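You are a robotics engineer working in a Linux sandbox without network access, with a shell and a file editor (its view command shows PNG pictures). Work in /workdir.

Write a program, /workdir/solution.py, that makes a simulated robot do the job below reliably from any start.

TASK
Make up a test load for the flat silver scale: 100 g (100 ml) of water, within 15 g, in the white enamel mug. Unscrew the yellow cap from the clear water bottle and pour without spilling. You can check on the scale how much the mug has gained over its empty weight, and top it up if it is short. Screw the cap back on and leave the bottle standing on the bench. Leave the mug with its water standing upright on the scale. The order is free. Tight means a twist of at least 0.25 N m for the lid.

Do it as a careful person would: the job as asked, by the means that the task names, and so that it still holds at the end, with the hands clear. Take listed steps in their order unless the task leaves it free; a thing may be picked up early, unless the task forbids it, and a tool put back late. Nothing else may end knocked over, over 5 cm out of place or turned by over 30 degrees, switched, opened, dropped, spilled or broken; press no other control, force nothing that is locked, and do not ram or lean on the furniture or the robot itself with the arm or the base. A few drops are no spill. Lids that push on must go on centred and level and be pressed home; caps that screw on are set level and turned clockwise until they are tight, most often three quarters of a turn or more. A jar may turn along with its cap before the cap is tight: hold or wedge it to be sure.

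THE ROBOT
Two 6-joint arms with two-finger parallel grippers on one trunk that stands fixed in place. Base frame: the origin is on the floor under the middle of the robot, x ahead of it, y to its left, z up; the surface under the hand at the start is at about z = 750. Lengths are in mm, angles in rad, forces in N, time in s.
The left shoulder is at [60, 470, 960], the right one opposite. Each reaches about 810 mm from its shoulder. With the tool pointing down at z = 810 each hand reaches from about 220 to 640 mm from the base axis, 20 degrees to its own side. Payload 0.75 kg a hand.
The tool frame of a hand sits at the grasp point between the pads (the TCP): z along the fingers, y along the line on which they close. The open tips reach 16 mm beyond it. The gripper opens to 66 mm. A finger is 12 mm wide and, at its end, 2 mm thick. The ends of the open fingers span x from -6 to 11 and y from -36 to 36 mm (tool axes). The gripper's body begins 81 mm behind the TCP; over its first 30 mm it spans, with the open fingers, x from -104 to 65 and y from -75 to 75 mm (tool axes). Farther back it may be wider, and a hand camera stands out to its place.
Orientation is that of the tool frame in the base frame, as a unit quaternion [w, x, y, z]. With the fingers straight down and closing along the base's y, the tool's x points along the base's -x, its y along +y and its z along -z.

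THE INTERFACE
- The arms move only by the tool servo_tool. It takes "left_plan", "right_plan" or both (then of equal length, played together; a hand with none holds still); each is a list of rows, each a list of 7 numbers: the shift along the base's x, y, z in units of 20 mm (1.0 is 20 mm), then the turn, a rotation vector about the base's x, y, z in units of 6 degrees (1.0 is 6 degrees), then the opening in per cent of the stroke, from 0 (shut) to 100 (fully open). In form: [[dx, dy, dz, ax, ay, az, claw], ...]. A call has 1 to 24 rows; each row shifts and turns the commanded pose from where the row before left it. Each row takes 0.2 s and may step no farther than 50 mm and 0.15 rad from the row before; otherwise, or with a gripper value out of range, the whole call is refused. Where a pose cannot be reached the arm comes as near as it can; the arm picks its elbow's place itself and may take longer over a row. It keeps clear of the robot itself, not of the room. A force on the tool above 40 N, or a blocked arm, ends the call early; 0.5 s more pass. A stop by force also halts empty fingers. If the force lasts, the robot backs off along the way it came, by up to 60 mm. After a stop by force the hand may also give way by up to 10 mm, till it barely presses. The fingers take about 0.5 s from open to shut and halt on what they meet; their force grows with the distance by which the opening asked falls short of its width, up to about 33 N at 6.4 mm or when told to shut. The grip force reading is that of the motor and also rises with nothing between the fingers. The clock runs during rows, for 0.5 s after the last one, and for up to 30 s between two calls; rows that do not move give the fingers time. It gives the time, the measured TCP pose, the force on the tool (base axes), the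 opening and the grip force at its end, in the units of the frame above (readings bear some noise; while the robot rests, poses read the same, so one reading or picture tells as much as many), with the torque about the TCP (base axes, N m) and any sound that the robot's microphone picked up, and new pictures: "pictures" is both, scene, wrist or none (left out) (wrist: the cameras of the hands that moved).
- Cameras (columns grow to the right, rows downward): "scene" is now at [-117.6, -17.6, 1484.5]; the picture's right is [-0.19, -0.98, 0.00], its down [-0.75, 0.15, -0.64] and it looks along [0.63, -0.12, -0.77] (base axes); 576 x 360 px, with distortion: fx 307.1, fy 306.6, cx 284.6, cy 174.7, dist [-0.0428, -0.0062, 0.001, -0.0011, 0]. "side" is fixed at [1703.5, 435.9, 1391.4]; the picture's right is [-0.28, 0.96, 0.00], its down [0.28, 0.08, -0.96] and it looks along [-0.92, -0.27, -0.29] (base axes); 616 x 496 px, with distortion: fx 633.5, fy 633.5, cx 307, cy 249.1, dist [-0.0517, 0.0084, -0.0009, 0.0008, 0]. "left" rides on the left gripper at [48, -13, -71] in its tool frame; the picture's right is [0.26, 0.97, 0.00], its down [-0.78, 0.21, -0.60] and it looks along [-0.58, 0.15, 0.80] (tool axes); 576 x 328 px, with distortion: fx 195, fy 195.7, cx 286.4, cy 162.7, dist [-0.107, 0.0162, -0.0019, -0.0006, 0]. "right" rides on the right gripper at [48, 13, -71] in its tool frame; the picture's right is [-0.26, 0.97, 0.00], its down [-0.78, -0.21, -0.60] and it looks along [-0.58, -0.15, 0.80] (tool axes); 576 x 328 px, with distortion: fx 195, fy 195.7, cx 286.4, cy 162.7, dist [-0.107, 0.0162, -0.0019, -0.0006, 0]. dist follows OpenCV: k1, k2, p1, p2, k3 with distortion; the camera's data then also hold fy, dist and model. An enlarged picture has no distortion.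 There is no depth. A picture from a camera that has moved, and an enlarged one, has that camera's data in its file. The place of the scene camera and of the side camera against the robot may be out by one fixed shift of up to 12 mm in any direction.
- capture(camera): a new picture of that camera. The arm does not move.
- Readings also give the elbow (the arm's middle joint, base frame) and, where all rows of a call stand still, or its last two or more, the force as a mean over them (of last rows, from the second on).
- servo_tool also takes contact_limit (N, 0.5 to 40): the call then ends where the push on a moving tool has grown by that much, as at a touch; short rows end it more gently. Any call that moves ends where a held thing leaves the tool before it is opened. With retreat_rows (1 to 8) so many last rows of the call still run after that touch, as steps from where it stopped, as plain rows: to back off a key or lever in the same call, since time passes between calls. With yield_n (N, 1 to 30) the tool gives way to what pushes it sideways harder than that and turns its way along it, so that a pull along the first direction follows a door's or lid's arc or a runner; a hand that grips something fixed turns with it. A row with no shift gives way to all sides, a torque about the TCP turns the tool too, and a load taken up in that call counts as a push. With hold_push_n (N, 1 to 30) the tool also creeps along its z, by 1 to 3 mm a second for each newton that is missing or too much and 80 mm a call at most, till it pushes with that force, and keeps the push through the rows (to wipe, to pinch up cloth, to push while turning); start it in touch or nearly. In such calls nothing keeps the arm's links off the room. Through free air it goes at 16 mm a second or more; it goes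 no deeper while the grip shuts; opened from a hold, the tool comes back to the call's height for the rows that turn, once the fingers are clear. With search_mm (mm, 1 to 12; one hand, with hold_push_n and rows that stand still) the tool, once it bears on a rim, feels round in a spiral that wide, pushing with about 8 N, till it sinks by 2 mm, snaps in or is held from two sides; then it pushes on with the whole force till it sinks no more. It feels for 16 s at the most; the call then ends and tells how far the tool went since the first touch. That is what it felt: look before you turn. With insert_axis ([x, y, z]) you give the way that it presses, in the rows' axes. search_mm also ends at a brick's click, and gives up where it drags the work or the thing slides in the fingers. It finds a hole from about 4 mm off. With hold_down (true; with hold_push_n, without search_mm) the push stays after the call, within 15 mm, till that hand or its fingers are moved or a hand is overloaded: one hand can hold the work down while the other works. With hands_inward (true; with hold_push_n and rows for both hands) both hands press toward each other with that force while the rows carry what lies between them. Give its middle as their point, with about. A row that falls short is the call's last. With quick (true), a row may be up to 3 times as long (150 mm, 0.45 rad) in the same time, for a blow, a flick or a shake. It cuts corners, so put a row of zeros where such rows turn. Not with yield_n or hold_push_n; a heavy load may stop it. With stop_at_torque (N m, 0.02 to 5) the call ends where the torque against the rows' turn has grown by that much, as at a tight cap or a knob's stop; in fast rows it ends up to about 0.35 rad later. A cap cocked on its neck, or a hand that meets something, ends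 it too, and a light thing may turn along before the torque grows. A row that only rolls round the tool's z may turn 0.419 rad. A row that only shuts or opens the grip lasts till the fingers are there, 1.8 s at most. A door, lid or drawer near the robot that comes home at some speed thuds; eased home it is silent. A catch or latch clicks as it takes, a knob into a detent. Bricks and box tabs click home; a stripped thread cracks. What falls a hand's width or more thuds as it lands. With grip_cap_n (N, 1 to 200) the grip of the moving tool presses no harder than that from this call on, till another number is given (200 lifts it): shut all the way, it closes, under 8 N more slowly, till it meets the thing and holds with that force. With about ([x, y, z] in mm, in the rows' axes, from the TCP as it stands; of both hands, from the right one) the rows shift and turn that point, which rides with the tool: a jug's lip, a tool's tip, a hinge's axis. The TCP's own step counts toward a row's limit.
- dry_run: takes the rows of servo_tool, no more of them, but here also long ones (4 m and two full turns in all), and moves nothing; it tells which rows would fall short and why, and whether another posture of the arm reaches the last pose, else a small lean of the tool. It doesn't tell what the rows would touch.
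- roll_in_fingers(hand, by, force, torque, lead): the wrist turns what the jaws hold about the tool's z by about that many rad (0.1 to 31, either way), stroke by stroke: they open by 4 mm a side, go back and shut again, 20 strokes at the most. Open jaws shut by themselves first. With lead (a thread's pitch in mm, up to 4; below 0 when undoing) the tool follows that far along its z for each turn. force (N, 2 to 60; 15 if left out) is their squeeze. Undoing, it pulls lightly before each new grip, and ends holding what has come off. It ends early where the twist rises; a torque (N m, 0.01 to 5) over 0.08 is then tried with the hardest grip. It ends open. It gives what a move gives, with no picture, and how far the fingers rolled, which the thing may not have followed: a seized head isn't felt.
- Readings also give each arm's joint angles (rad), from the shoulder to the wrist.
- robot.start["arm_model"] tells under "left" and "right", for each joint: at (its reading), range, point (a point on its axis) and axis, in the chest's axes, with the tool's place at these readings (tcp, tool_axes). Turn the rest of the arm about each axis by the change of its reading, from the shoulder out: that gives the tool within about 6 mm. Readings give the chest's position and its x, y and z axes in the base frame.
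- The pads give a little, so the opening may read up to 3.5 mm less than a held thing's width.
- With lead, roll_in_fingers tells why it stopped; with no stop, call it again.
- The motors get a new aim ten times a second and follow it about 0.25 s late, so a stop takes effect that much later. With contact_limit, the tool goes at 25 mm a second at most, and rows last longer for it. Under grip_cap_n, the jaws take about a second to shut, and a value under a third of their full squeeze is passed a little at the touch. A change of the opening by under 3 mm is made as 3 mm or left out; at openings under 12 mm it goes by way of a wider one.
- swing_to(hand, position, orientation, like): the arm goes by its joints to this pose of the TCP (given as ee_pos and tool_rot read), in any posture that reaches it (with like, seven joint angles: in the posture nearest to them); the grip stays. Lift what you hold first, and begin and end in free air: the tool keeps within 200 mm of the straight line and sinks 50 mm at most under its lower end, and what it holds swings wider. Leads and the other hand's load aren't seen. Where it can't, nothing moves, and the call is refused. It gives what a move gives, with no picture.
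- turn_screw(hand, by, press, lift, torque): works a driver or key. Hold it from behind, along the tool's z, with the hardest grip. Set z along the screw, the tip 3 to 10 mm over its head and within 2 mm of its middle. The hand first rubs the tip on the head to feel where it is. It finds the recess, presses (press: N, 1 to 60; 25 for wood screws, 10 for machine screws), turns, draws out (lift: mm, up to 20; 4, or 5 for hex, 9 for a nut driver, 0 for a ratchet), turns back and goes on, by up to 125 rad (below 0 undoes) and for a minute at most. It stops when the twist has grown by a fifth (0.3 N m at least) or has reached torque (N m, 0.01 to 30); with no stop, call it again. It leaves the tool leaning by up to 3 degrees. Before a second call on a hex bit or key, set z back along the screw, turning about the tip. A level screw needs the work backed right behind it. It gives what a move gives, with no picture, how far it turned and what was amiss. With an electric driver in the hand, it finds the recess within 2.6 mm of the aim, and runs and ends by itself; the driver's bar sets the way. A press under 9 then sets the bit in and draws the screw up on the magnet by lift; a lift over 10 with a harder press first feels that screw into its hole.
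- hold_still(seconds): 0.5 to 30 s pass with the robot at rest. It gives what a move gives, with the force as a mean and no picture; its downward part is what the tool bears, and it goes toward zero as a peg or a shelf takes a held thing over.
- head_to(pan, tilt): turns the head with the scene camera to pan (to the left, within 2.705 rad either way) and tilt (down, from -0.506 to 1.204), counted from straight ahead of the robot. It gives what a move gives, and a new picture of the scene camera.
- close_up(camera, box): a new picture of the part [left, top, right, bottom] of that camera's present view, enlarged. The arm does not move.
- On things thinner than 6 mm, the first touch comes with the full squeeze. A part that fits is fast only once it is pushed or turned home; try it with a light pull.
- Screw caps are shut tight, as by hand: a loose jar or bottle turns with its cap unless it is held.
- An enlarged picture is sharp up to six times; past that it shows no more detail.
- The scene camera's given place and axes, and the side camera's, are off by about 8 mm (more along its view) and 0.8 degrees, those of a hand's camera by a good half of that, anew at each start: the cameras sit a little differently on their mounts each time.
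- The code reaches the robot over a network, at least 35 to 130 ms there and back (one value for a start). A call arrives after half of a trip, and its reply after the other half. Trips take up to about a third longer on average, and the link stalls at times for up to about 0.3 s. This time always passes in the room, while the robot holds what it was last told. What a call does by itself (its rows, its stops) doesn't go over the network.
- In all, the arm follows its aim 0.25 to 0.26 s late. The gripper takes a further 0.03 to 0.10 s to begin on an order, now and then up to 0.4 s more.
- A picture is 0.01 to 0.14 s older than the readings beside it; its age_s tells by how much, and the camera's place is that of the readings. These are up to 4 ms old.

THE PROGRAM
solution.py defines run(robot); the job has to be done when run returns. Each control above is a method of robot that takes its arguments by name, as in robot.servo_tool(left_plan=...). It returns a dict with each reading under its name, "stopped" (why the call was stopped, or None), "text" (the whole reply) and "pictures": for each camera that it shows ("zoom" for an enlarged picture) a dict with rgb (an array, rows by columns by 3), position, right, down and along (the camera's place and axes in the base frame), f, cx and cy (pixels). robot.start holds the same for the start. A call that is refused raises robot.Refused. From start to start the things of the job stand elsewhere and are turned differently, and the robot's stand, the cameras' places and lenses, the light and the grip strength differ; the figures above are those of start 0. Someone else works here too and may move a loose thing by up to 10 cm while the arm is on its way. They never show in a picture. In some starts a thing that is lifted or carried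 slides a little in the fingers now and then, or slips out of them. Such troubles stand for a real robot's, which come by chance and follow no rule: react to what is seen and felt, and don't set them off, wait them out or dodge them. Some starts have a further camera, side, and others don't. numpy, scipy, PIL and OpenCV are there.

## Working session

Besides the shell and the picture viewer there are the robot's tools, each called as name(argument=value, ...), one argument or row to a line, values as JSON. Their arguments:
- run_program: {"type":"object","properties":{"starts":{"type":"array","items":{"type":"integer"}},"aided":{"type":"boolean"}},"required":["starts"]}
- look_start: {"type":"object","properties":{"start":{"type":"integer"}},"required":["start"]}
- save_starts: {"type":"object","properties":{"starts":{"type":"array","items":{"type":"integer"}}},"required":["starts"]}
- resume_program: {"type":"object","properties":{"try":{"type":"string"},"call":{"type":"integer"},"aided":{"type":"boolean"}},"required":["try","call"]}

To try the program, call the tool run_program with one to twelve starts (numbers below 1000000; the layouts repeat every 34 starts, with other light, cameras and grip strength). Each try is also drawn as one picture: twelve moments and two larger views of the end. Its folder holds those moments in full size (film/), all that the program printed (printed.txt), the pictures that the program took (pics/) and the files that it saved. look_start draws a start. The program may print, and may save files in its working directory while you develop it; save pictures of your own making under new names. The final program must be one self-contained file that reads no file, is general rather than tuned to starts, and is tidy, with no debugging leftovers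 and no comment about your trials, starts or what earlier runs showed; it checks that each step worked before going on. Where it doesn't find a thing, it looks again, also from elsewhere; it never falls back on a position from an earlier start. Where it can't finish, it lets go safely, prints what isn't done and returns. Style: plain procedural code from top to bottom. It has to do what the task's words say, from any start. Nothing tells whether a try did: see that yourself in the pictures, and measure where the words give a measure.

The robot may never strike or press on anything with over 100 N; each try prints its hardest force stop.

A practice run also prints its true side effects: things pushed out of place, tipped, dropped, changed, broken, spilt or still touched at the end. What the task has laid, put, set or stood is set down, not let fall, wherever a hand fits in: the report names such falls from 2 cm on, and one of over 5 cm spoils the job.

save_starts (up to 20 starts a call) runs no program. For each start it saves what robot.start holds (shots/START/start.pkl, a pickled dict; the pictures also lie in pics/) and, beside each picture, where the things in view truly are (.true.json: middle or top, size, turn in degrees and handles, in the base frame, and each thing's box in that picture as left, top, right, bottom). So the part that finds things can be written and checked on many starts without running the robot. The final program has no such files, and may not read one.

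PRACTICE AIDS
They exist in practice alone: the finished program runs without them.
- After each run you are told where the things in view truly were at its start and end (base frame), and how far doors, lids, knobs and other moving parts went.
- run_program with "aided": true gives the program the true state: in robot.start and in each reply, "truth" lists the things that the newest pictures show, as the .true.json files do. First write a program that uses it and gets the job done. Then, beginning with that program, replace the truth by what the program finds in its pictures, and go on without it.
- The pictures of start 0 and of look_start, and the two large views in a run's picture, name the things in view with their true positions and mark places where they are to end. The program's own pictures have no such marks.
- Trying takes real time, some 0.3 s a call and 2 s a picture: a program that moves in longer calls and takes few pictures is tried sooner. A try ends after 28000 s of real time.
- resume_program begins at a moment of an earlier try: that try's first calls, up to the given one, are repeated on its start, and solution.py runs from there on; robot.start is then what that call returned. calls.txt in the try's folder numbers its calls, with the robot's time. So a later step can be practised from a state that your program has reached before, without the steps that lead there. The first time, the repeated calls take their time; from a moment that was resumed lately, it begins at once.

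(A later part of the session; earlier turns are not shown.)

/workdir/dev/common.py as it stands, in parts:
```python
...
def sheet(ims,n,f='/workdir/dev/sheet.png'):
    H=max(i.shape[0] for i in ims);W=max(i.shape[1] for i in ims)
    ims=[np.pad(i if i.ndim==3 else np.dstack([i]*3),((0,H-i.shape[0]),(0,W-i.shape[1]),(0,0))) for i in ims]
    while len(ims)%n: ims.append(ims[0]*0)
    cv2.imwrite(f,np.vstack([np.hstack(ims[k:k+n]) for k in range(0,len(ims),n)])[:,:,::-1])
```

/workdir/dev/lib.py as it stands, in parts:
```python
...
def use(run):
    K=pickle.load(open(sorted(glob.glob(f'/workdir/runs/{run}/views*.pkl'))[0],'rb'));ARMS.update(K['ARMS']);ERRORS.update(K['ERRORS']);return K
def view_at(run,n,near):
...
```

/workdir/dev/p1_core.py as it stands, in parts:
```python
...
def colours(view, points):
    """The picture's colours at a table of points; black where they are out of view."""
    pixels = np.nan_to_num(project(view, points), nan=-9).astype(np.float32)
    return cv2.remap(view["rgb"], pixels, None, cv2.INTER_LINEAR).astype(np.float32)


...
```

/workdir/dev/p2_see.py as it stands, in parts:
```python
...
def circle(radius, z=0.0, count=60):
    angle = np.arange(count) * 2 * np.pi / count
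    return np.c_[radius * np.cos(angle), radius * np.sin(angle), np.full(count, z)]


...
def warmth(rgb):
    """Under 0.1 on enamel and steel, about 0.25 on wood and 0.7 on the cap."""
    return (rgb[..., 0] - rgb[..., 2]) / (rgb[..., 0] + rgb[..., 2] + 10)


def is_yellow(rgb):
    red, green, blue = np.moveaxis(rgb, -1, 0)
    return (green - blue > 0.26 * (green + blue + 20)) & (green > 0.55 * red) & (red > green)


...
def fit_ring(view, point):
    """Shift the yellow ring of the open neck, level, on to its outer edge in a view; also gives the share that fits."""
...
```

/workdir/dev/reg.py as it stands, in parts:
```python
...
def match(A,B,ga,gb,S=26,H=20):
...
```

```bash
cd /workdir/dev; cat p2_see.py
```

```text
# ------------------------------------------------------- finding the things

WORK_AREA = (np.array([160.0, -560.0]), np.array([800.0, 520.0]))
CAP_Z = BENCH + 210  # middle of the cap on the standing bottle
RING_Z = BENCH + 200  # the yellow ring that stays on its neck
RING_RADIUS = 15.8
MUG_RADIUS = 43.0
MUG_HEIGHT = 78.0  # to the middle of its dark rim
PAN_Z = BENCH + 18
PAN = np.array([18.0, 0.0, 0.0])  # places on the scale, from its middle
DISPLAY = np.array([-86.0, 2.0, 0.0])
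BUTTON = np.array([-86.0, -55.0, 0.0])
FONT = """
...+###+.......+##+......#####+.....+####.........###...+#######+....+####+...#########....#####+.....+###+..............
..#######....+####+.....#######+...#######+......+###...+#######+...+######+..#########...#######+...#######.............
.+##+..##+..+#####+....###+..###..###+.+###.....+####...+##.........##+..###........+##..###...###..###...##+............
.###...###..+#..##+....##+...+##..##+...+##.....##+##...+##........+##..............##+..###...+##..##+...+##...+###..##.
.##+...+##......##+..........+##........+##....+#+.##...###........##+.............+##...###...+##..##+...+##..+#####+##+
.##+...+##......##+..........###.......+##+....##..##...########...##++###+........##.....##+.+##+..##+...+##+.###..+###+
.##+...+##......##+.........###......####+....##...##...#########..########+......###......#####+...###...###++##+...+##+
.##+...+##......##+.......+###.......#####...+#+...##...+##...###..###+..###.....+##+.....###+###+..+########++##....+##+
.##+...+##......##+......+###...........###..##....##..........##+.###....##+....###.....###...+##...+####+##++##.....##+
.###...+##......##+.....+###.............##++##########........##+.###....##+....##+.....##+....##+........##.+##.....##+
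.###...###......##+.....###.......##+....##++##########.+++...+##+.+##....##+...+##......##+....##+.......+##.+##+...+##+
.+##+..##+......##+....###+.......###...###........##...###...###...##+..###....###......###...+##+.###..+##+..###...###+
..#######...+#########.#########+.+########........##...+#######+...+######+....###......+########...#######...+########+
...#####....+########+.#########+...#####+.........##....+#####+.....+####+.....###.......+#####+.....####+.....+###..##+
.....................................................................................................................+##+
...............................................................................................................###...###.
...............................................................................................................+###+###+.
................................................................................................................+#####+..
"""  # the display's signs, 1 mm to a character


def circle(radius, z=0.0, count=60):
    angle = np.arange(count) * 2 * np.pi / count
    return np.c_[radius * np.cos(angle), radius * np.sin(angle), np.full(count, z)]


LEVEL = np.eye(3)[:2]
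LOOSE_CAP = np.vstack([circle(14.5, 6.3), circle(15.9, 4.8), circle(15.9, -6.5)])
CAP_SHAPE = np.vstack([LOOSE_CAP, circle(RING_RADIUS, -14)])  # with the ring under it


def warmth(rgb):
    """Under 0.1 on enamel and steel, about 0.25 on wood and 0.7 on the cap."""
    return (rgb[..., 0] - rgb[..., 2]) / (rgb[..., 0] + rgb[..., 2] + 10)


def is_yellow(rgb):
    red, green, blue = np.moveaxis(rgb, -1, 0)
    return (green - blue > 0.26 * (green + blue + 20)) & (green > 0.55 * red) & (red > green)


def mean_over(image, offsets, step):
    """For each cell of a grid, the mean of an image over these offsets from it."""
    cells = np.round(offsets[:, :2] / step).astype(int)
    span = np.abs(cells).max()
    kernel = np.zeros((2 * span + 1,) * 2, np.float32)
    np.add.at(kernel, tuple((cells + span).T), 1 / len(cells))
    return cv2.filter2D(image.astype(np.float32), -1, kernel, borderType=cv2.BORDER_CONSTANT)


def best_of(score, points):
    cell = np.unravel_index(score.argmax(), score.shape)
    return points[cell], float(score[cell])


def box_means(mask, pixels, halves):
    """The means of a mask over squares round pixels."""
    total = cv2.integral(mask.astype(np.float32))
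    low, high = [np.clip(pixels + 0.5 + sign * halves[..., None], 0, mask.shape[::-1]).astype(np.float32)
                 for sign in (-1, 1)]
    sums = [cv2.remap(total, a[..., 0], b[..., 1], cv2.INTER_LINEAR, borderMode=cv2.BORDER_REPLICATE)
            for a in (low, high) for b in (low, high)]
    return (sums[0] - sums[1] - sums[2] + sums[3]) / (2 * halves) ** 2


def find_cap(views, area=WORK_AREA):
    """Where the views agree on a yellow spot of the cap's size at its height, and how well."""
    points = grid(area[0] - 40, area[1] + 40, 2.0, CAP_Z - 3)
    score = np.zeros(points.shape[:2])
    for view in views:
        pixels = np.nan_to_num(project(view, points), nan=-999)
        per_mm = view["focal"][0] / np.linalg.norm(points - view["place"], axis=2)
        yellow = is_yellow(view["rgb"].astype(np.float32))
        inside, near, far = [box_means(yellow, pixels, half * per_mm) for half in (11, 21, 33)]
        around = (33 ** 2 * far - 21 ** 2 * near) / (33 ** 2 - 21 ** 2)
        clear = box_means(view["rgb"].max(2) > 70, pixels, 11 * per_mm) > 0.85
        score += clear * (inside * (1 - around) ** 2 - 2 * np.maximum(0.35 - inside, 0))
    spot, strength = best_of(cv2.GaussianBlur(score, (0, 0), 1.5), points)
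    return at(spot, CAP_Z), strength


def fit_yellow(view, point, shape, free):
    """Shift a yellow shape along the free axes to its outline in a view; also gives the share that fits."""
    yellow = is_yellow(view["rgb"].astype(np.float32)).astype(np.uint8)
    yellow = cv2.morphologyEx(yellow, cv2.MORPH_OPEN, np.ones((3, 3)))
    ways = circle(1, count=48)[:, :2].T
    for margin in (14, 6, 3):
        outline = project(view, point + shape)
        if np.isnan(outline).any():
            return point, 0.0
        per_mm = view["focal"][0] / ((point - view["place"]) @ view["axes"][:, 2])
        limit = (outline @ ways).max(0) + margin * per_mm
        extents = np.argwhere(yellow)[:, ::-1] @ ways
        extents = extents[(extents < limit).all(1)]
        if len(extents) < 30:
            return point, 0.0
        seen = extents.max(0)
        used = seen < limit - 2
        if used.sum() < 12:
            continue
        fit = least_squares(lambda x: ((project(view, point + x @ free + shape) @ ways).max(0) - seen)[used] / per_mm,
                            np.zeros(len(free)), loss="cauchy", f_scale=margin / 8)
        point = point + fit.x @ free
    misses = ((project(view, point + shape) @ ways).max(0) - seen) / per_mm
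    return point, float((np.abs(misses) < max(1.0, 1.2 / per_mm)).mean())


def find_mug(views, z, area=WORK_AREA):
    """Where the views show the mug's dark rim at height z, and how well."""
    points = grid(area[0] - 60, area[1] + 60, 1.5, z)
    rim = circle(MUG_RADIUS - 0.5, count=180)
    score = np.zeros(points.shape[:2])
    for view in views:
        grey = np.log(colours(view, points).mean(2) + 10)
        closed = cv2.morphologyEx(grey, cv2.MORPH_CLOSE, cv2.getStructuringElement(cv2.MORPH_ELLIPSE, (9, 9)))
        dark = np.clip((closed - grey) / 0.4, 0, 1) * (closed > np.log(60))
        beside = np.maximum(mean_over(dark, rim * 0.8, 1.5), mean_over(dark, rim * 1.2, 1.5))
        score += np.maximum(mean_over(dark, rim, 1.5) - beside, 0) ** 2
    spot, strength = best_of(score, points)
    return spot, strength ** 0.5


def fit_rim(view, point):
    """Shift the mug's rim on to its dark line in a view; also gives the share that fits."""
    ways = circle(1, count=72)
    for span in (12, 6):
        radii = MUG_RADIUS + np.arange(-span, span, 0.25)
        grey = cv2.GaussianBlur(colours(view, point + ways[:, None] * radii[:, None]).mean(2), (11, 1), 3)
        clear = (np.minimum(grey[:, 0], grey[:, -1]) > 1.3 * grey.min(1)) & (grey.min(1) > 3)
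        spots = (point + ways * radii[grey.argmin(1), None])[clear, :2]
        if len(spots) < 20:
            return point, 0.0
        fit = least_squares(lambda x: np.linalg.norm(spots - x[:2], axis=1) - x[2], [*point[:2], MUG_RADIUS],
                            loss="cauchy")
        size = np.clip(fit.x[2] / MUG_RADIUS, 0.9, 1.1)
        point = view["place"] + (at(fit.x, point[2]) - view["place"]) / size
    return point, float((np.abs(fit.fun) < 1.5).sum() / len(ways) * (abs(size - 1) < 0.06))


def find_handle(views, mug):
    """The yaw at which the views show a pale bar beside the mug's rim."""
    points = mug - 11 * UP + circle(1, count=72)[:, None] * np.array([54.0, 57, 60, 63])[:, None]
    score = np.zeros(72)
    for view in views:
        blue = np.log(colours(view, points)[..., 2] + 5).mean(1)
        beside = np.array([np.roll(blue, 3), np.roll(blue, -3)])
        score += np.clip(blue - beside.max(0), 0, 0.2) * (beside.min(0) > np.log(35))
    return 5 * DEG * (np.roll(score, 1) + score + np.roll(score, -1)).argmax()


def find_scale(views, area=WORK_AREA):
    """The middle of the scale's top, its yaw and how well its grey outline and dark button show."""
    points = grid(area[0] - 130, area[1] + 130, 2.0, PAN_Z)
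    steps, darks, weights = np.zeros((2,) + points.shape[:2]), 0, 0
    for view in views:
        rgb = colours(view, points)
        grey = rgb.mean(2)
        sight = view["place"] - points
        clear = cv2.morphologyEx((grey > 45).astype(np.uint8), cv2.MORPH_CLOSE, np.ones((13, 13)))
        weight = cv2.erode(clear, np.ones((7, 7))) * np.clip(sight[..., 2] / np.linalg.norm(sight, axis=2), 0, 1) ** 2
        steps += np.clip(np.gradient(cv2.GaussianBlur(warmth(rgb), (0, 0), 1.2)), -0.03, 0.03) / 0.03 * weight
        darks += np.clip(1 - grey / (mean_over(grey, circle(14), 2.0) + 1), 0, 0.4) / 0.4 * weight
        weights += weight
    steps, darks = steps / (weights + 0.15), darks / (weights + 0.15)
    along = np.linspace(-1, 1, 60)
    ends, sides = np.c_[np.full(60, 110), 70 * along, 0 * along], np.c_[95 * along, np.full(60, 85), 0 * along]
    best = (None, 0.0, -1.0)
    for yaw in np.arange(-30, 31, 2) * DEG:
        R = turn(UP * yaw)
        score = mean_over(darks, (BUTTON + circle(5)) @ R.T, 2.0)
        for edge, normal in ((ends, R[:2, 0]), (sides, R[:2, 1])):
            across = np.tensordot(normal, steps, 1)
            score += mean_over(across, edge @ R.T, 2.0) - mean_over(across, -edge @ R.T, 2.0)
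        spot, strength = best_of(score, points)
        if strength > best[2]:
            best = (spot, yaw, strength)
    return best


def fit_ring(view, point):
    """Shift the yellow ring of the open neck, level, on to its outer edge in a view; also gives the share that fits."""
    ways = circle(1, count=72)
    cells = grid(point[:2] - 45, point[:2] + 45, 0.5, point[2])
    yellow = is_yellow(colours(view, cells))
    point = best_of(mean_over(yellow, circle(RING_RADIUS - 0.8), 0.5) - mean_over(yellow, circle(10), 0.5), cells)[0]
    radii = RING_RADIUS + np.arange(-3, 3, 0.1)
    for _ in range(2):
        yellow = is_yellow(colours(view, point + ways[:, None] * radii[:, None])).astype(np.uint8)
        yellow = cv2.morphologyEx(yellow, cv2.MORPH_OPEN, np.ones((1, 7)))
        clear = yellow.any(1) & (yellow[:, -1] == 0)
        spots = (point + ways * radii[::-1][yellow[:, ::-1].argmax(1), None])[clear, :2]
        if len(spots) < 15:
            return point, 0.0
        fit = least_squares(lambda x: np.linalg.norm(spots - x, axis=1) - RING_RADIUS, point[:2],
                            loss="cauchy", f_scale=0.3)
        point = at(fit.x, point[2])
    return point, float((np.abs(fit.fun) < 0.5).sum() / len(ways))


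def fit_neck(view, ring, R):
    """How far the ring of a bottle in a hand with axes R lies from its usual place, and how well it shows there."""
    arc = circle(RING_RADIUS, count=36)
    arc = arc[arc[:, 0] > -3, ::-1] * [0, 1, -1]
    shifts = np.array(list(itertools.product(np.arange(-12, 36, 1.5), np.arange(-4, 5, 1.5), np.arange(-30, 31, 1.5))))
    on, beside = [is_yellow(colours(view, ring + (shifts[:, None] + points) @ R.T)).mean(1)
                  for points in (0.97 * arc, 1.2 * arc - [2, 0, 0])]
    score = on - beside
    return shifts[score > score.max() - 0.06].mean(0), float(score.max())


def is_wood(rgb):
    return (warmth(rgb) > 0.14) & ~is_yellow(rgb)


def read_display(view, scale, yaw):
    """The grams that the scale shows in a view, or None."""
    cells = grid((-36, -64), (36, 64), 0.5, 0)[::-1, ::-1] + DISPLAY
    ink = -cv2.GaussianBlur(colours(view, scale + cells @ turn(UP * yaw).T).mean(2), (0, 0), 0.8)
    font = np.array([[".+#".index(mark) for mark in row] for row in FONT.split()], np.float32)
    fits = [cv2.matchTemplate(ink, sign, cv2.TM_CCOEFF_NORMED)
            for sign in np.hsplit(cv2.GaussianBlur(cv2.resize(font, None, fx=2, fy=2), (0, 0), 0.8), 11)]
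    digits = np.array([cv2.dilate(fit, np.ones((7, 5))) for fit in fits[:10]])
    places = [np.roll(digits, shift, axis=2) for shift in (34, 57, 79)]
    row, column = np.unravel_index((2 * fits[10] + places[0].max(0)).argmax(), fits[10].shape)
    text = ""
    for place in places:
        second, best = np.sort(place[:, row, column])[-2:]
        if best < 0.55:
            break
        if best < 0.75 or best - second < 0.03:
            return None
        text = str(place[:, row, column].argmax()) + text
    return int(text) if text and fits[10][row, column] > 0.7 else None
```

```bash
cd /workdir/dev; cat p3_plan.py; cat build.sh devrun.py L.sh pics.py; cat t37.py; ls; ls ../runs/033_start39 ../runs/033_start39/pics | tail -70 | tr '\n' ' '
```

```text
# ------------------------------------------------------------------ planning

def block(low, high):
    sides = [np.linspace(a, b, int((b - a) / 30) + 2) for a, b in zip(low, high)]
    return np.stack(np.meshgrid(*sides), -1).reshape(-1, 3)


HAND_SHAPE = np.vstack([block((-8, -36, -45), (11, 36, 16)), block((-22, -58, -81), (22, 58, -45)),
                        block((-40, -76, -115), (40, 76, -81)), block((40, -30, -115), (66, 30, -60)),
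                        block((-140, -30, -160), (-40, 30, -81)), block((-45, -45, -200), (45, 45, -115))])
GRIP_Z = BENCH + 100  # where the left hand holds the bottle
GRIP_AHEAD = 5.0  # the bottle's axis lies this far beyond the TCP, in the middle of the pads
LIP = np.array([GRIP_Z - CAP_Z - 3, -11, GRIP_AHEAD])  # the bottle's lip, in that hand's axes
RING = np.array([GRIP_Z - RING_Z, 0, GRIP_AHEAD])  # and the middle of the ring on its neck
THINGS = {}  # cap, mug (the middle of its rim), handle, scale, scale yaw, and the views that showed them


def gap(points, skip=()):
    """How far points lie from the known things: upright blocks with a middle, yaw, half sides, rounding and top."""
    blocks = [("robot", np.zeros(3), 0, (170, 590), 0, 835), ("room", np.zeros(3), 0, (3000, 3000), 0, BENCH),
              ("room", np.array([0, 1660, 0]), 0, (3000, 1000), 0, 3000)]
    if "cap" not in THINGS:
        blocks.append(("room", np.array([600, 0, 0]), 0, (400, 480), 0, CAP_Z + 8))
    else:
        cap, mug = THINGS["cap"], THINGS["mug"]
        blocks += [("bottle", cap, 0, (0, 0), 33, CAP_Z - 45), ("bottle", cap, 0, (0, 0), 20, CAP_Z + 8),
                   ("scale", THINGS["scale"], THINGS["scale yaw"], (105, 80), 5, PAN_Z + 4),
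                   ("mug", mug, 0, (0, 0), MUG_RADIUS + 1, mug[2] + 2),
                   ("handle", mug + heading(THINGS["handle"]) * 58, THINGS["handle"], (10, 0), 8, mug[2] - 5)]
    gaps = []
    for name, middle, yaw, half, rounding, top in blocks:
        if name not in skip:
            local = (points - middle) @ np.c_[heading(yaw), heading(yaw + 90 * DEG)]
            aside = np.linalg.norm(np.maximum(np.abs(local) - half, 0), axis=-1) - rounding
            gaps.append(np.maximum(aside, points[..., 2] - top))
    return np.min(gaps, axis=0)


def room(hand, q, skip=()):
    """How near the hand and the forearm come to the known things."""
    p, R, _, joints = forward(hand, q + ERRORS[hand][:6])
    forearm = np.linspace(joints[2], joints[4], 8)
    return min(gap(p + HAND_SHAPE @ R.T, skip).min(), gap(forearm, skip).min() - 40)


def slack(hand, poses, skip=(), span=600):
    """The least margin in room, stretch and joint range that poses leave, in mm and 40 at most."""
    least = 40.0
    for p, R in poses:
        q = posture(hand, p, R)
        if q is None:
            return -99.0
        stretch = norm(p - WRIST * R[:, 2] - ARMS[hand]["points"][1])
        spare = np.abs(ARMS[hand]["range"] - q[:, None]).min() / DEG
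        least = min(least, room(hand, q, skip), (span - stretch) / 2, (stretch - 130) / 2, 2 * spare)
    return least


def backed(pose_, by):
    """A pose drawn back along its fingers."""
    return pose_[0] - by * pose_[1][:, 2], pose_[1]


def raised(pose_, by):
    return pose_[0] + by * UP, pose_[1]


def free_spots(low, high, radius, skip):
    """Places in an area where the bench lies bare for this radius round them."""
    spots = grid(low, high, 15.0, BENCH).reshape(-1, 3)
    points = spots[:, None] + np.vstack([circle(radius, count=16), circle(radius / 2, count=8)])
    bare = np.any([is_wood(colours(view, points)) for view in THINGS["views"]], axis=0)
    for place in THINGS["places seen"]:
        bare |= np.linalg.norm((points - place)[..., :2], axis=2) < 80
    return spots[(bare.mean(1) > 0.9) & (gap(spots + UP, skip + ("room",)) > radius)]


def rim_grip(hand, mug, tilt, side, offset):
    """The pose that pinches a mug's rim on one side; offset turns the hand away from its arm's line."""
    p = mug
    for _ in range(3):
        R = tool(bearing(hand, p) + offset, tilt)
        p = mug + side * (MUG_RADIUS - 2) * R[:, 1] - UP * 14 * np.cos(tilt) ** 2
    return p, R


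def plan_mug(hands, goal):
    """The best way to carry the mug's rim to a goal: its margin, the hand, and the poses to take and leave it."""
    mug, handle, best = THINGS["mug"], heading(THINGS["handle"]), (-99.0, None, None, None)
    way = gap(np.linspace(mug, goal, 20), ("mug", "handle", "scale", "room", "robot")).min() - 65
    for hand in hands:
        for tilt in np.array([0, 15, 25, 35, 45]) * DEG:
            offsets = np.arange(-75, 76, 15) * DEG if tilt == 0 else [0.0]
            for side in (1, -1):
                takes, leaves = [], []
                for offset in offsets:
                    take, leave = [rim_grip(hand, place, tilt, side, offset) for place in (mug, goal)]
                    from_handle = np.arccos(np.clip(side * take[1][:, 1] @ handle, -1, 1)) / DEG
                    for options, end, limit in ((takes, take, from_handle - 30), (leaves, leave, 99)):
                        margin = slack(hand, [end, raised(end, 55), backed(end, 85)], ("mug", "handle"))
                        options.append((min(margin, limit) - 2 * abs(offset), end))
                first, take = max(takes, key=lambda option: option[0])
                toward_robot = [-(leave[1] @ take[1].T @ handle)[0] for _, leave in leaves]
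                last, leave = leaves[np.argmax([option[0] for option in leaves] - 3 * np.array(toward_robot))]
                if min(first, last, way) - 5 * tilt > best[0]:
                    between = slack(hand, line(hand, raised(take, 45), raised(leave, 35), [0.25, 0.5, 0.75]),
                                    ("mug", "handle"))
                    margin = min(first, last, way, between) - 5 * tilt
                    best = max(best, (margin, hand, take, leave), key=lambda plan: plan[0])
    return best


def plan_relay():
    """How the right hand brings the mug within the left one's reach."""
    spots = free_spots((340, -160), (540, 100), 80, ("mug", "handle"))
    if not len(spots):
        return -99.0, None, None, None
    far = np.max([np.linalg.norm(spots - ARMS[hand]["points"][1], axis=1) for hand in HANDS], axis=0)
    crowded = np.maximum(160 - gap(spots + 100 * UP, ("mug", "handle", "scale", "room", "robot")), 0)
    return plan_mug(["right"], spots[(far + crowded).argmin()] + MUG_HEIGHT * UP)


def cap_grip(cap, tilt=0.0, roll=0.0):
    return cap + 4 * UP, tool(bearing("right", cap), tilt, roll)


def plan_bottle(goal):
    """The best way to carry the bottle by its cap to a goal: its margin and the hand's tilt."""
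    options = []
    for tilt in np.array([0, 15, 30, 45, 55, 70]) * DEG:
        ends = [cap_grip(place, tilt) for place in (THINGS["cap"], goal)]
        poses = [raised(end, 30) for end in ends] + [backed(end, 60) for end in ends]
        options.append((slack("right", poses, ("bottle",), span=590) - 5 * tilt, tilt))
    return max(options)


def side_grip(cap, offset):
    """The pose in which the left hand holds the standing bottle."""
    return backed((at(cap, GRIP_Z), tool(bearing("left", cap) + offset, 90 * DEG)), GRIP_AHEAD)


def side_slack(cap):
    """The margin with which both hands can work on a bottle at this place, and the left one's offset."""
    above = slack("right", [raised(cap_grip(cap), 50)], ("bottle",), span=610)
    options = []
    for offset in np.array([0, -12, 12, 24]) * DEG:
        hold = side_grip(cap, offset)
        beside = slack("left", [hold, backed(hold, 70)], ("bottle", "scale", "room"), span=500)
        options.append((min(above, beside) - 10 * abs(offset), offset))
    return max(options)


def plan_stand():
    """Where the bottle should stand for both hands to work on it."""
    cap = THINGS["cap"]
    options = [(side_slack(cap)[0] + 8, cap)]
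    for spot in free_spots((290, -150), (430, 30), 50, ("bottle",)):
        if norm(spot - ARMS["left"]["points"][1]) < 710 and norm(spot - ARMS["right"]["points"][1]) < 580:
            way = gap(np.linspace(at(cap, BENCH + 15), spot + 15 * UP, 20), ("bottle", "room")).min() - 20
            options.append((min(side_slack(at(spot, CAP_Z))[0], way) - norm(spot - cap) / 100, at(spot, CAP_Z)))
    margin, stand = max(options, key=lambda option: option[0])
    if margin < 5:
        raise Stuck("there is no free place where both hands can work on the bottle")
    return stand


def pouring(yaw, tip):
    """The left hand's pose with the bottle's lip over the mug, tipped by so many degrees."""
    R = tool(yaw, 90 * DEG, tip * DEG)
    back = np.interp(tip, [0, 35, 90], [100, 15, 8])
    height = np.interp(tip, [0, 35, 45, 60, 90], [245, 135, 110, 65, 35])
    return THINGS["mug"] + heading(yaw + 90 * DEG) * back + UP * height - R @ (LIP + NOW["slid"]), R


def plan_pour():
    """The left hand's yaw for pouring; the bottle lies on the far side, clear of the display."""
    options = []
    for yaw in np.arange(-85, 31, 5) * DEG:
        poses = [pouring(yaw, tip) for tip in (0, 45, 70, 98)]
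        foot = gap(np.array([p + R[:, 0] * (GRIP_Z - BENCH) for p, R in poses]), ("bottle",)).min() - 10
        offset = yaw - bearing("left", poses[2][0])
        options.append((min(slack("left", poses, ("bottle",), span=500), foot) - 10 * abs(offset), yaw))
    margin, yaw = max(options)
    if margin < 0:
        raise Stuck("the left hand cannot pour over the mug")
    return yaw


def watching(point, nearer=0.0, higher=0.0):
    """A pose from which the right hand's camera sees a point on the scale past the cap in its fingers."""
    yaw = bearing("right", display())
    shoulder = ARMS["right"]["points"][1]
    p = shoulder + heading(yaw) * (min(norm((display() - shoulder)[:2]) - 190, 590) + nearer) + higher * UP
    tilt = 45 * DEG
    for _ in range(3):
        sight = point - p - tool(yaw, tilt) @ [48, 0, -71]
        tilt = np.arctan2(sight @ heading(yaw), -sight[2]) - 9 * DEG
    return p, tool(yaw, tilt)


def display():
    return THINGS["scale"] + turn(UP * THINGS["scale yaw"]) @ DISPLAY


def pan():
    """Where the mug's rim belongs; a little off the middle where the left hand needs room to pass it."""
    middle = THINGS["scale"] + turn(UP * THINGS["scale yaw"]) @ PAN
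    return middle + heading(25 * DEG) * np.interp(middle[1], [80, 160], [18, 0]) + MUG_HEIGHT * UP
cd /workdir/dev; cat p1_core.py p2_see.py p3_plan.py p4_task.py "$@" > ../solution.py; python3 -c "import ast;ast.parse(open('../solution.py').read())"

import pickle, time, traceback, functools
np.set_printoptions(precision=1,suppress=True,linewidth=220)
LOGF=open('log.txt','a');DEPTH=[0];CALLS=[0];TRUE={}
def log(*a):
    print('%4d %4.0f'%(CALLS[0],NOW.get('clock',0)),' '*DEPTH[0],*a,file=LOGF,flush=True)
def short(x):
    if isinstance(x,np.ndarray): return str(x) if x.ndim==1 else '[tilt%.0f]'%(np.arccos(np.clip(-x[2,2],-1,1))/DEG) if x.shape==(3,3) else '[..]'
    if isinstance(x,(float,np.floating)): return '%.2f'%x
    if isinstance(x,tuple): return '('+' '.join(short(y) for y in x)+')'
    if isinstance(x,(list,dict)): return '..'
    return str(x) if isinstance(x,(str,int,bool,np.bool_)) or x is None else ''
def save(name):
    pickle.dump(dict(ARMS=ARMS,ERRORS=ERRORS,HELD=HELD,THINGS={k:v for k,v in THINGS.items() if k!='views'},extra={k:NOW[k] for k in('empty','surveys','calibrated','shut','gained','slid') if k in NOW}),open('%s.pkl'%name,'wb'))
def load(robot,run_,name):
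    K=pickle.load(open('/workdir/runs/%s/%s.pkl'%(run_,name),'rb'));ARMS.update(K['ARMS']);ERRORS.update(K['ERRORS']);HELD.update(K['HELD']);THINGS.update(K['THINGS']);NOW.update(robot.start);NOW.update(K['extra'])
    import glob
    THINGS['views']=pickle.load(open(sorted(glob.glob('/workdir/runs/%s/views*.pkl'%run_))[-1],'rb'))['views']
def note_truth(T):
    out=[]
    for t in T or []:
        if t['name'] in ('water bottle','lid','enamel mug','fruit scale'):
            v=np.r_[t['centre'],t.get('yaw',0),t.get('tilt',0)]
            if t['name'] not in TRUE or np.abs(TRUE[t['name']]-v)[[0,1,2,4]].max()>1.5:
                TRUE[t['name']]=v;out.append('%s %s y%d t%d'%(t['name'].split()[-1],v[:3].astype(int),v[3],v[4]))
    if out: log('   TRUTH',' | '.join(out))
class Spy:
    def __init__(s,robot): s.r=robot;s.start=robot.start;s.Refused=robot.Refused
    def __getattr__(s,n):
        def f(**k):
            r=getattr(s.r,n)(**k);CALLS[0]+=1
            if r.get('stopped'): log('   STOP',r['stopped'][:260])
            for l in r['text'].split('\n'):
                if 'sound' in l or 'heard' in l or 'short' in l: log('   TEXT',l[:200])
            if r.get('pictures'): note_truth(r.get('truth'))
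            return r
        return f
def wrap(name,enter=True,state=False,keep=False,shot=False):
    f=globals()[name]
    def g(*a,**k):
        args=' '.join(short(x) for x in a)
        if keep: save('%s_%d'%(name,CALLS[0]))
        if enter: log('>',name,args)
        DEPTH[0]+=1
        try: r=f(*a,**k)
        except Exception as e:
            DEPTH[0]-=1;log('!',name,type(e).__name__,e);raise
        DEPTH[0]-=1
        extra=''
        if state:
            h=a[1] if len(a)>1 and isinstance(a[1],str) else 'right';p,R=pose(h)
            extra='@%s w%.1f F%s T%.2f'%(p,width(h),np.array(NOW[h+'_wrist_force']).round(),NOW[h+'_ft_torque'][2])
        if not enter or state or r is not None: log('=',name,'' if enter else args,'->',short(r),extra)
        if shot and AIDED[0]: a[0].capture(camera='scene')
        return r
    globals()[name]=g
AIDED=[False]
for n in 'arrange move_mug move_bottle hold_bottle unscrew pour fill_mug screw_on clear_hands check shut_bottle'.split(): wrap(n,keep=True)
for n in 'take_cap survey calibrate_arms park run_water spot_ring'.split(): wrap(n)
for n in 'set_down take_hold release'.split(): wrap(n,enter=False,state=True,shot=True)
for n in 'twist seat_cap tighten lift_cap'.split(): wrap(n,enter=False,state=True)
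for n in 'find_cap find_scale find_handle plan_mug plan_bottle plan_stand plan_pour spot_mug fit_rim fit_ring read_scale weigh'.split(): wrap(n,enter=False)
_fy=fit_yellow
def fit_yellow(view,point,shape,free):
    r=_fy(view,point,shape,free)
    if 'cap' in THINGS: log('= fit_yellow',view['camera'],r[0],'%.2f'%r[1],r[0]-point)
    return r
_fm=find_mug
def find_mug(views,*a):
    r=_fm(views,*a)
    if len(views)>1: log('= find_mug',short(r),THINGS.get('mug',''))
    return r
_reach=reach
def reach(robot,hand,p,R,**k):
    c=CALLS[0]
    try: _reach(robot,hand,p,R,**k)
    finally:
        if CALLS[0]-c>4 or norm(pose(hand)[0]-p)>k.get('within',3): log('  reach',hand,p,'calls',CALLS[0]-c,'miss',pose(hand)[0]-p,'F',np.array(NOW[hand+'_wrist_force']).round())
_cal=calibrate
def calibrate(views):
    r=_cal(views);log('cal',r,NOW.get('cal'),*[ERRORS[h]*([57.3]*6+[1]*3+[57.3]*3) for h in HANDS]);return r
_fc=find_cap
def find_cap(views):
    pickle.dump(dict(ARMS=ARMS,ERRORS=ERRORS,views=views,truth=dict(TRUE)),open('views%04d.pkl'%CALLS[0],'wb'))
    return _fc(views)
_rs=read_scale
def read_scale(robot):
    r=_rs(robot)
    if 'water bottle' in TRUE and 'left' in HELD: p,R=pose('left');NOW['rel']=R.T@(TRUE['water bottle'][:3]-p)
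    return r
_rw=run_water
def run_water(*a):
    r=_rw(*a);log('bottle in hand',NOW.get('rel'),'slid',NOW['slid']);return r
_run=run
def run(robot):
    AIDED[0]=bool(robot.start.get('truth'));note_truth(robot.start.get('truth'))
    try: (globals().get('resume') or _run)(Spy(robot))
    except Exception: log(traceback.format_exc());print(traceback.format_exc()[-300:])
#!/bin/bash
# compact log
grep -v "^  File\|^    [a-z~^]\|^ *[~^]*$\|> park\|= survey\|> survey\|calibrate_arms\|fit_rim" /workdir/runs/$1/log.txt | awk '/> run_water/{w=1;print;next} /= run_water/{w=0;print o;o=""} w&&/read_scale/{o=o" "$NF;next} w&&/TRUTH/{next} {print}' | sed 's/   */ /g; s/\[ /[/g' | cut -c1-${2:-170}
import sys,glob
from common import *
run=sys.argv[1];fs=sorted(glob.glob(f'/workdir/runs/{run}/pics/*.png'))
if len(sys.argv)==2: print(' '.join(f.split('/')[-1][:-4] for f in fs)); sys.exit()
ims=[]
for a in sys.argv[2:]:
    f=fs[int(a)] if a[0]=='-' else [f for f in fs if f.split('/')[-1].startswith(a.zfill(3))][0]
    im=cv2.imread(f)[:,:,::-1].copy();k=min(1,340/im.shape[0]);im=cv2.resize(im,None,fx=k,fy=k,interpolation=cv2.INTER_AREA);cv2.putText(im,f.split('/')[-1][:-4],(5,15),0,.5,(255,0,0),1);ims.append(im)
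sheet(ims,3 if len(ims)!=4 else 2)
from lib import *
import re
out={'left':[],'right':[]}
for run in sorted(glob.glob('../runs/02[78]*')):
    run=os.path.basename(run);use(run)
    calls=[int(l.split()[0]) for l in open(f'../runs/{run}/calls.txt') if 'close_up' in l]
    pics=[int(os.path.basename(f)[:3]) for f in sorted(glob.glob(f'../runs/{run}/pics/*zoom.png'))]
    assert len(calls)==len(pics),(len(calls),len(pics))
    M=dict(zip(calls,pics))
    for l in open(f'../runs/{run}/log.txt'):
        m=re.match(r'\s*(\d+)\s+\d+\s+= fit_yellow (\w+) \[([^]]*)\]',l)
        if m:
            c=np.array(m[3].split(),float)
            if abs(c[2]-960)>0.01: continue
            try: v=view_at(run,M[int(m[1])],m[2])
            except Exception as e: continue
            out[m[2]].append(is_yellow(colours(v,c+circle(6)[None])).mean())
for h in out: print(h,len(out[h]),np.sort(out[h])[:12].round(2).tolist())
L.sh
build.sh
common.py
devrun.py
err0.py
exp1.py
exp10.py
exp11.py
exp12.py
exp2.py
exp3.py
exp4.py
exp5.py
exp6.py
exp7.py
exp8.py
exp9.py
final_v1.py
font.txt
glyphs.pkl
layouts.pkl
lib.py
lib0.py
mc1.txt
mc2.txt
old
p1_core.py
p2_see.py
p3_plan.py
p4_task.py
pics.py
reg.py
rimviews.pkl
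sheet.png
sheet.py
t1.py
t10.py
t11.py
t12.py
t13.py
t14.py
t15.py
t16.py
t17.py
t18.py
t19.py
t2.py
t20.py
t21.py
t22.py
t23.py
t24.py
t25.py
t26.py
t27.py
t28.py
t29.py
t3.py
t30.py
t31.py
t32.py
t33.py
t34.py
t35.py
t36.py
t37.py
t38.py
t4.py
t5.py
t6.py
t7.py
t8.py
t9.py
x1.py
235_zoom.json 235_zoom.png 237_zoom.json 237_zoom.png 246_left.json 246_left.png 248_left.json 248_left.png 250_left.json 250_left.png 252_left.json 252_left.png 256_left.json 256_left.png 258_left.json 258_left.png 260_left.json 260_left.png 263_right.json 263_right.png 265_right.json 265_right.png 267_right.json 267_right.png 269_right.json 269_right.png 273_right.json 273_right.png 275_right.json 275_right.png 277_right.json 277_right.png 279_scene.json 279_scene.png 283_zoom.json 283_zoom.png 285_zoom.json 285_zoom.png 294_left.json 294_left.png 296_left.json 296_left.png 298_left.json 298_left.png 300_left.json 300_left.png 303_left.json 303_left.png 305_left.json 305_left.png 308_left.json 308_left.png 311_right.json 311_right.png 313_right.json 313_right.png 315_right.json 315_right.png 317_right.json 317_right.png 320_right.json 320_right.png 322_right.json 322_right.png 324_scene.json 324_scene.png 328_zoom.json 328_zoom.png 330_zoom.json 330_zoom.png 
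```

```bash
cd /workdir/dev; cat ../runs/033_start39/printed.txt; python3 pics.py 033_start39 87 89 139 141 187 189; cat lib.py
```

```text
Trouble: the cap is not on the bottle
Trouble: the cap is not on the bottle
Trouble: the cap is not on the bottle
Trouble: the cap is not on the bottle
Trouble: the cap is not on the bottle
Trouble: the cap is not on the bottle
Not done: the mug has gained 0 g of 100, and the bottle is shut.
from common import *
import time,sys,os
for f in ('p1_core.py','p2_see.py','p3_plan.py','p4_task.py'): exec(open('/workdir/dev/'+f).read())
def use(run):
    K=pickle.load(open(sorted(glob.glob(f'/workdir/runs/{run}/views*.pkl'))[0],'rb'));ARMS.update(K['ARMS']);ERRORS.update(K['ERRORS']);return K
def view_at(run,n,near):
    f=glob.glob(f'/workdir/runs/{run}/pics/{n:03d}_*.png')[0];p=loadpic(f);hand=f.split('_')[-1][:-4]
    if hand=='zoom': hand=near
    if hand=='scene': return view_of(p,'scene',None)
    first=ARMS[hand]['first picture']
    A0=np.array([first[k] for k in('right','down','along')]).T;A=np.array([p[k] for k in('right','down','along')]).T
    R=Ro.from_matrix(A@A0.T@ARMS[hand]['tool']).as_matrix();pp=p['position']-R@ARMS[hand]['tool'].T@(first['position']-ARMS[hand]['tcp'])
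    e=ERRORS[hand].copy();ERRORS[hand]=e*0;q=posture(hand,pp,R);ERRORS[hand]=e
    return view_of(p,hand,q)Traceback (most recent call last):
  File "/workdir/dev/pics.py", line 7, in <module>
    f=fs[int(a)] if a[0]=='-' else [f for f in fs if f.split('/')[-1].startswith(a.zfill(3))][0]
                                   ~~~~~~~~~~~~~~~~~~~~~~~~~~~~~~~~~~~~~~~~~~~~~~~~~~~~~~~~~~^^^
IndexError: list index out of range
```

View /workdir/dev/sheet.png

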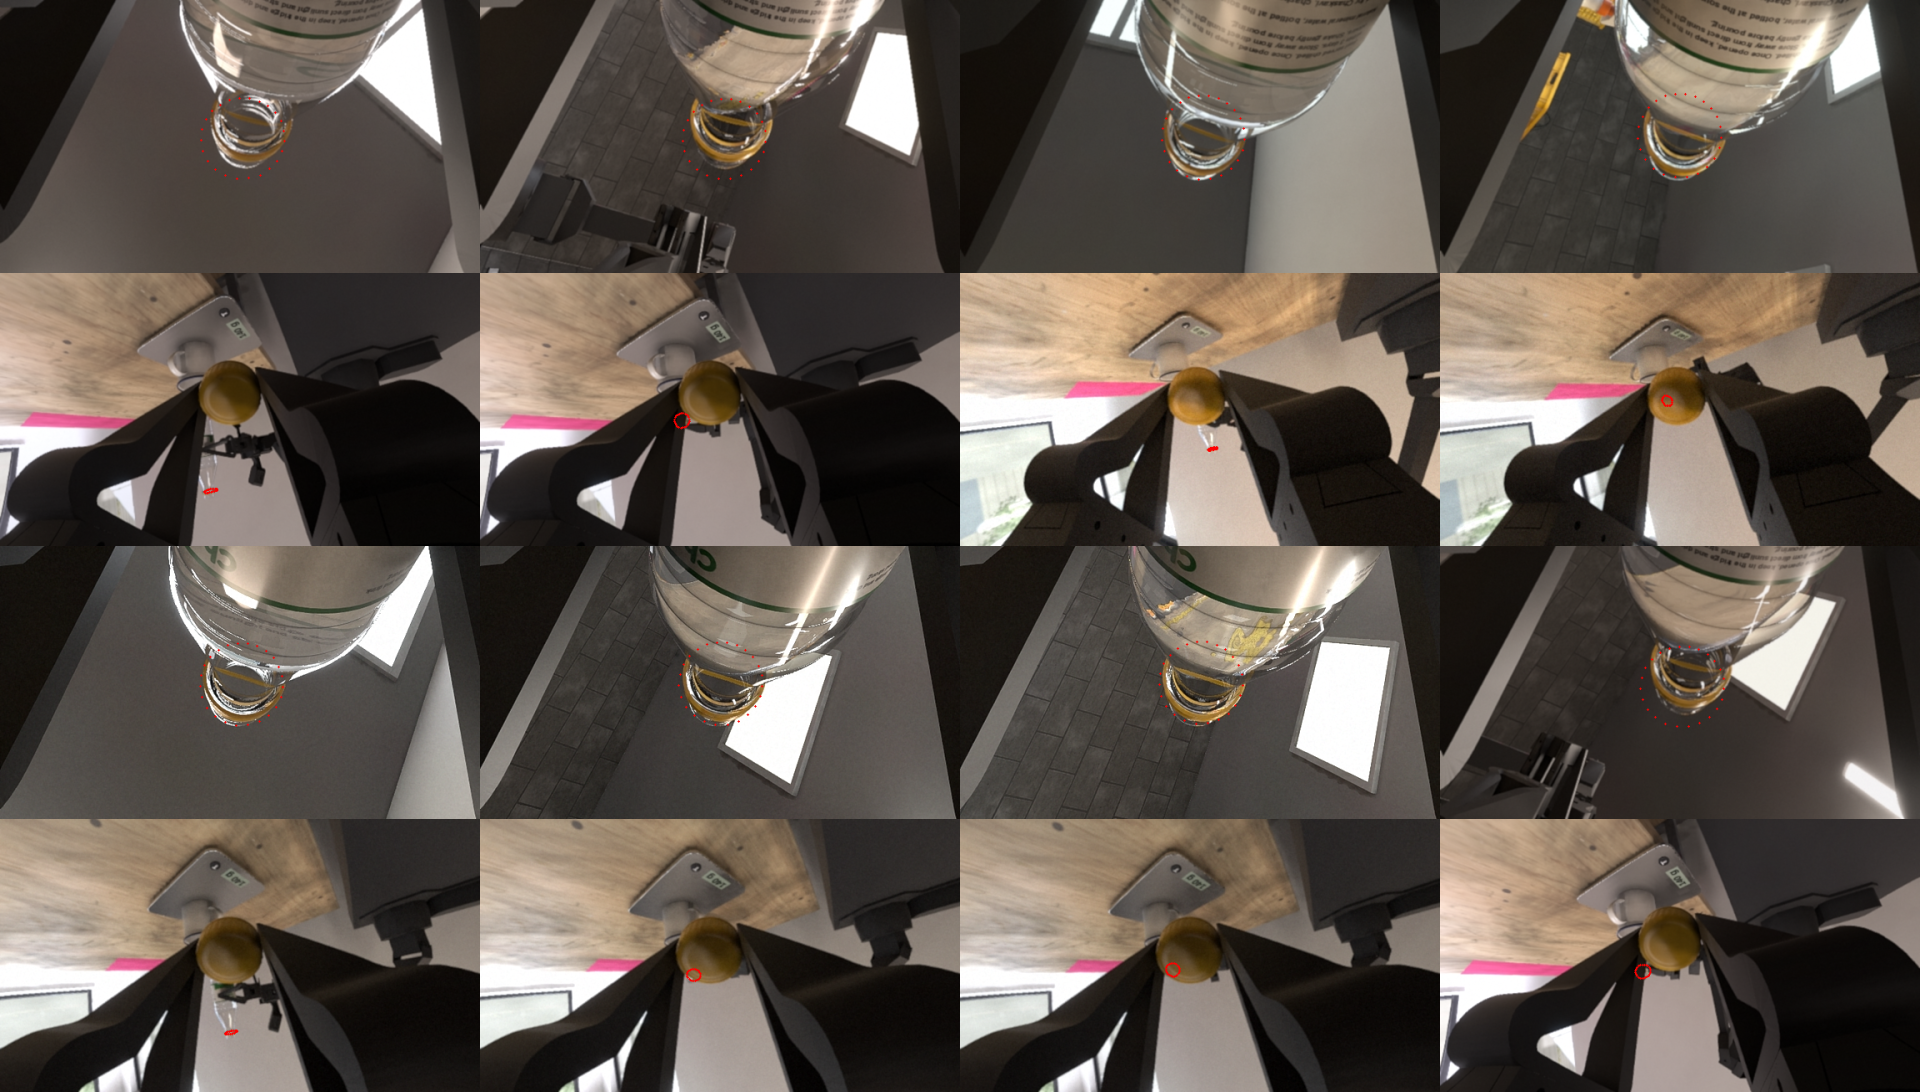

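```bash
cd /workdir/dev; python3 pics.py 033_start39 | tr ' ' '\n' | grep zoom | tr '\n' ' '; python3 pics.py 033_start39 $(python3 pics.py 033_start39 | tr ' ' '\n' | grep zoom | cut -c1-3 | head -6)
```

```text
087_zoom 089_zoom 139_zoom 141_zoom 187_zoom 235_zoom 237_zoom 283_zoom 285_zoom 328_zoom 330_zoom 
```

View /workdir/dev/sheet.png

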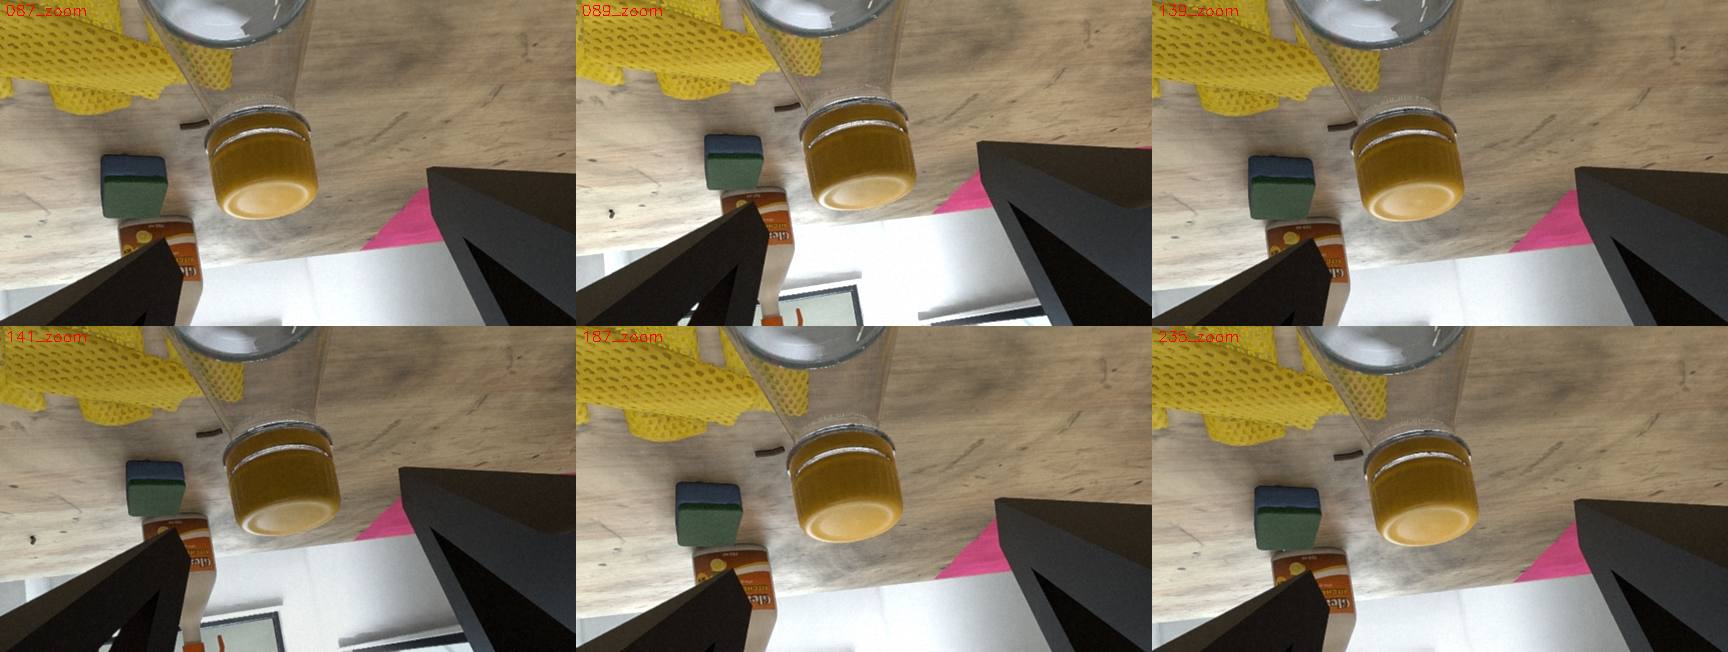

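```bash
cd /workdir/dev; for s in 43 44; do cat ../runs/033_start$s/printed.txt; python3 pics.py 033_start$s | tr ' ' '\n' | grep zoom | head -12| tr '\n' ' '; echo; done
cat > t39.py <<'E'
from lib import *
import re
out={'cap':[],'ring':[]}
for run in sorted(glob.glob('../runs/02[78]*')):
    run=os.path.basename(run);use(run)
    calls=[int(l.split()[0]) for l in open(f'../runs/{run}/calls.txt') if 'close_up' in l]
    pics=[int(os.path.basename(f)[:3]) for f in sorted(glob.glob(f'../runs/{run}/pics/*zoom.png'))]
    M=dict(zip(calls,pics))
    for l in open(f'../runs/{run}/log.txt'):
        m=re.match(r'\s*(\d+)\s+\d+\s+= fit_yellow right \[([^]]*)\]',l);k='cap'
        if not m: m=re.match(r'\s*(\d+)\s+\d+\s+= fit_ring.*-> \(\[([^]]*)\]',l);k='ring'
        if m:
            c=np.array(m[2].split(),float)
            if k=='cap' and abs(c[2]-960)>0.01: continue
            c[2]=960
            try: v=view_at(run,M[int(m[1])],'right')
            except Exception as e: continue
            rgb=colours(v,c+circle(6)[None])
            out[k].append((is_yellow(rgb).mean(),np.median(warmth(rgb)),warmth(rgb).mean()))
for h in out:
    a=np.sort(np.array(out[h]),0);print(h,len(a));print(a[:6].T.round(2));print(a[-6:].T.round(2))
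E
python3 t39.py
```

```text
Trouble: the cap is not on the bottle
The mug on the scale has gained 98 g, and the bottle stands shut.
115_zoom 117_zoom 166_zoom 168_zoom 191_zoom 196_zoom 199_zoom 201_zoom 213_zoom 215_zoom 238_zoom 240_zoom 
Trouble: the cap is not on the bottle
Trouble: the cap is not on the bottle
The mug on the scale has gained 97 g, and the bottle stands shut.
052_zoom 054_zoom 078_zoom 146_zoom 148_zoom 197_zoom 200_zoom 246_zoom 248_zoom 269_zoom 273_zoom 277_zoom 
cap 125
[[0.8 0.9 1.  1.  1.  1. ]
 [0.4 0.5 0.5 0.5 0.5 0.5]
 [0.4 0.5 0.5 0.5 0.5 0.5]]
[[1.  1.  1.  1.  1.  1. ]
 [0.8 0.8 0.8 0.8 0.8 0.8]
 [0.8 0.8 0.8 0.8 0.8 0.8]]
ring 39
[[0.  0.  0.  0.  0.  0. ]
 [0.  0.1 0.1 0.1 0.1 0.1]
 [0.  0.1 0.1 0.1 0.1 0.1]]
[[0.  0.  0.  0.  0.  0. ]
 [0.1 0.1 0.1 0.1 0.1 0.2]
 [0.1 0.1 0.1 0.1 0.1 0.1]]
```

```bash
cd /workdir/dev; cat > t40.py <<'E'
from lib import *
ims=[]
for r,n in (('033_start39',89),('033_start43',115),('033_start43',117),('033_start44',146),('033_start44',148),('033_start44',197),('033_start44',200),('033_start44',78)):
    im=cv2.imread(f'../runs/{r}/pics/{n:03d}_zoom.png')[:,:,::-1].copy();f=im.astype(np.float32)
    w=warmth(f);o=im.copy();o[w>0.28]=(255,0,0);o[is_yellow(f)]=(0,255,0)
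    ims+=[cv2.resize(x,None,fx=.7,fy=.7) for x in (im,o)]
sheet(ims,4)
E
python3 t40.py
```

```text
(no output)
```

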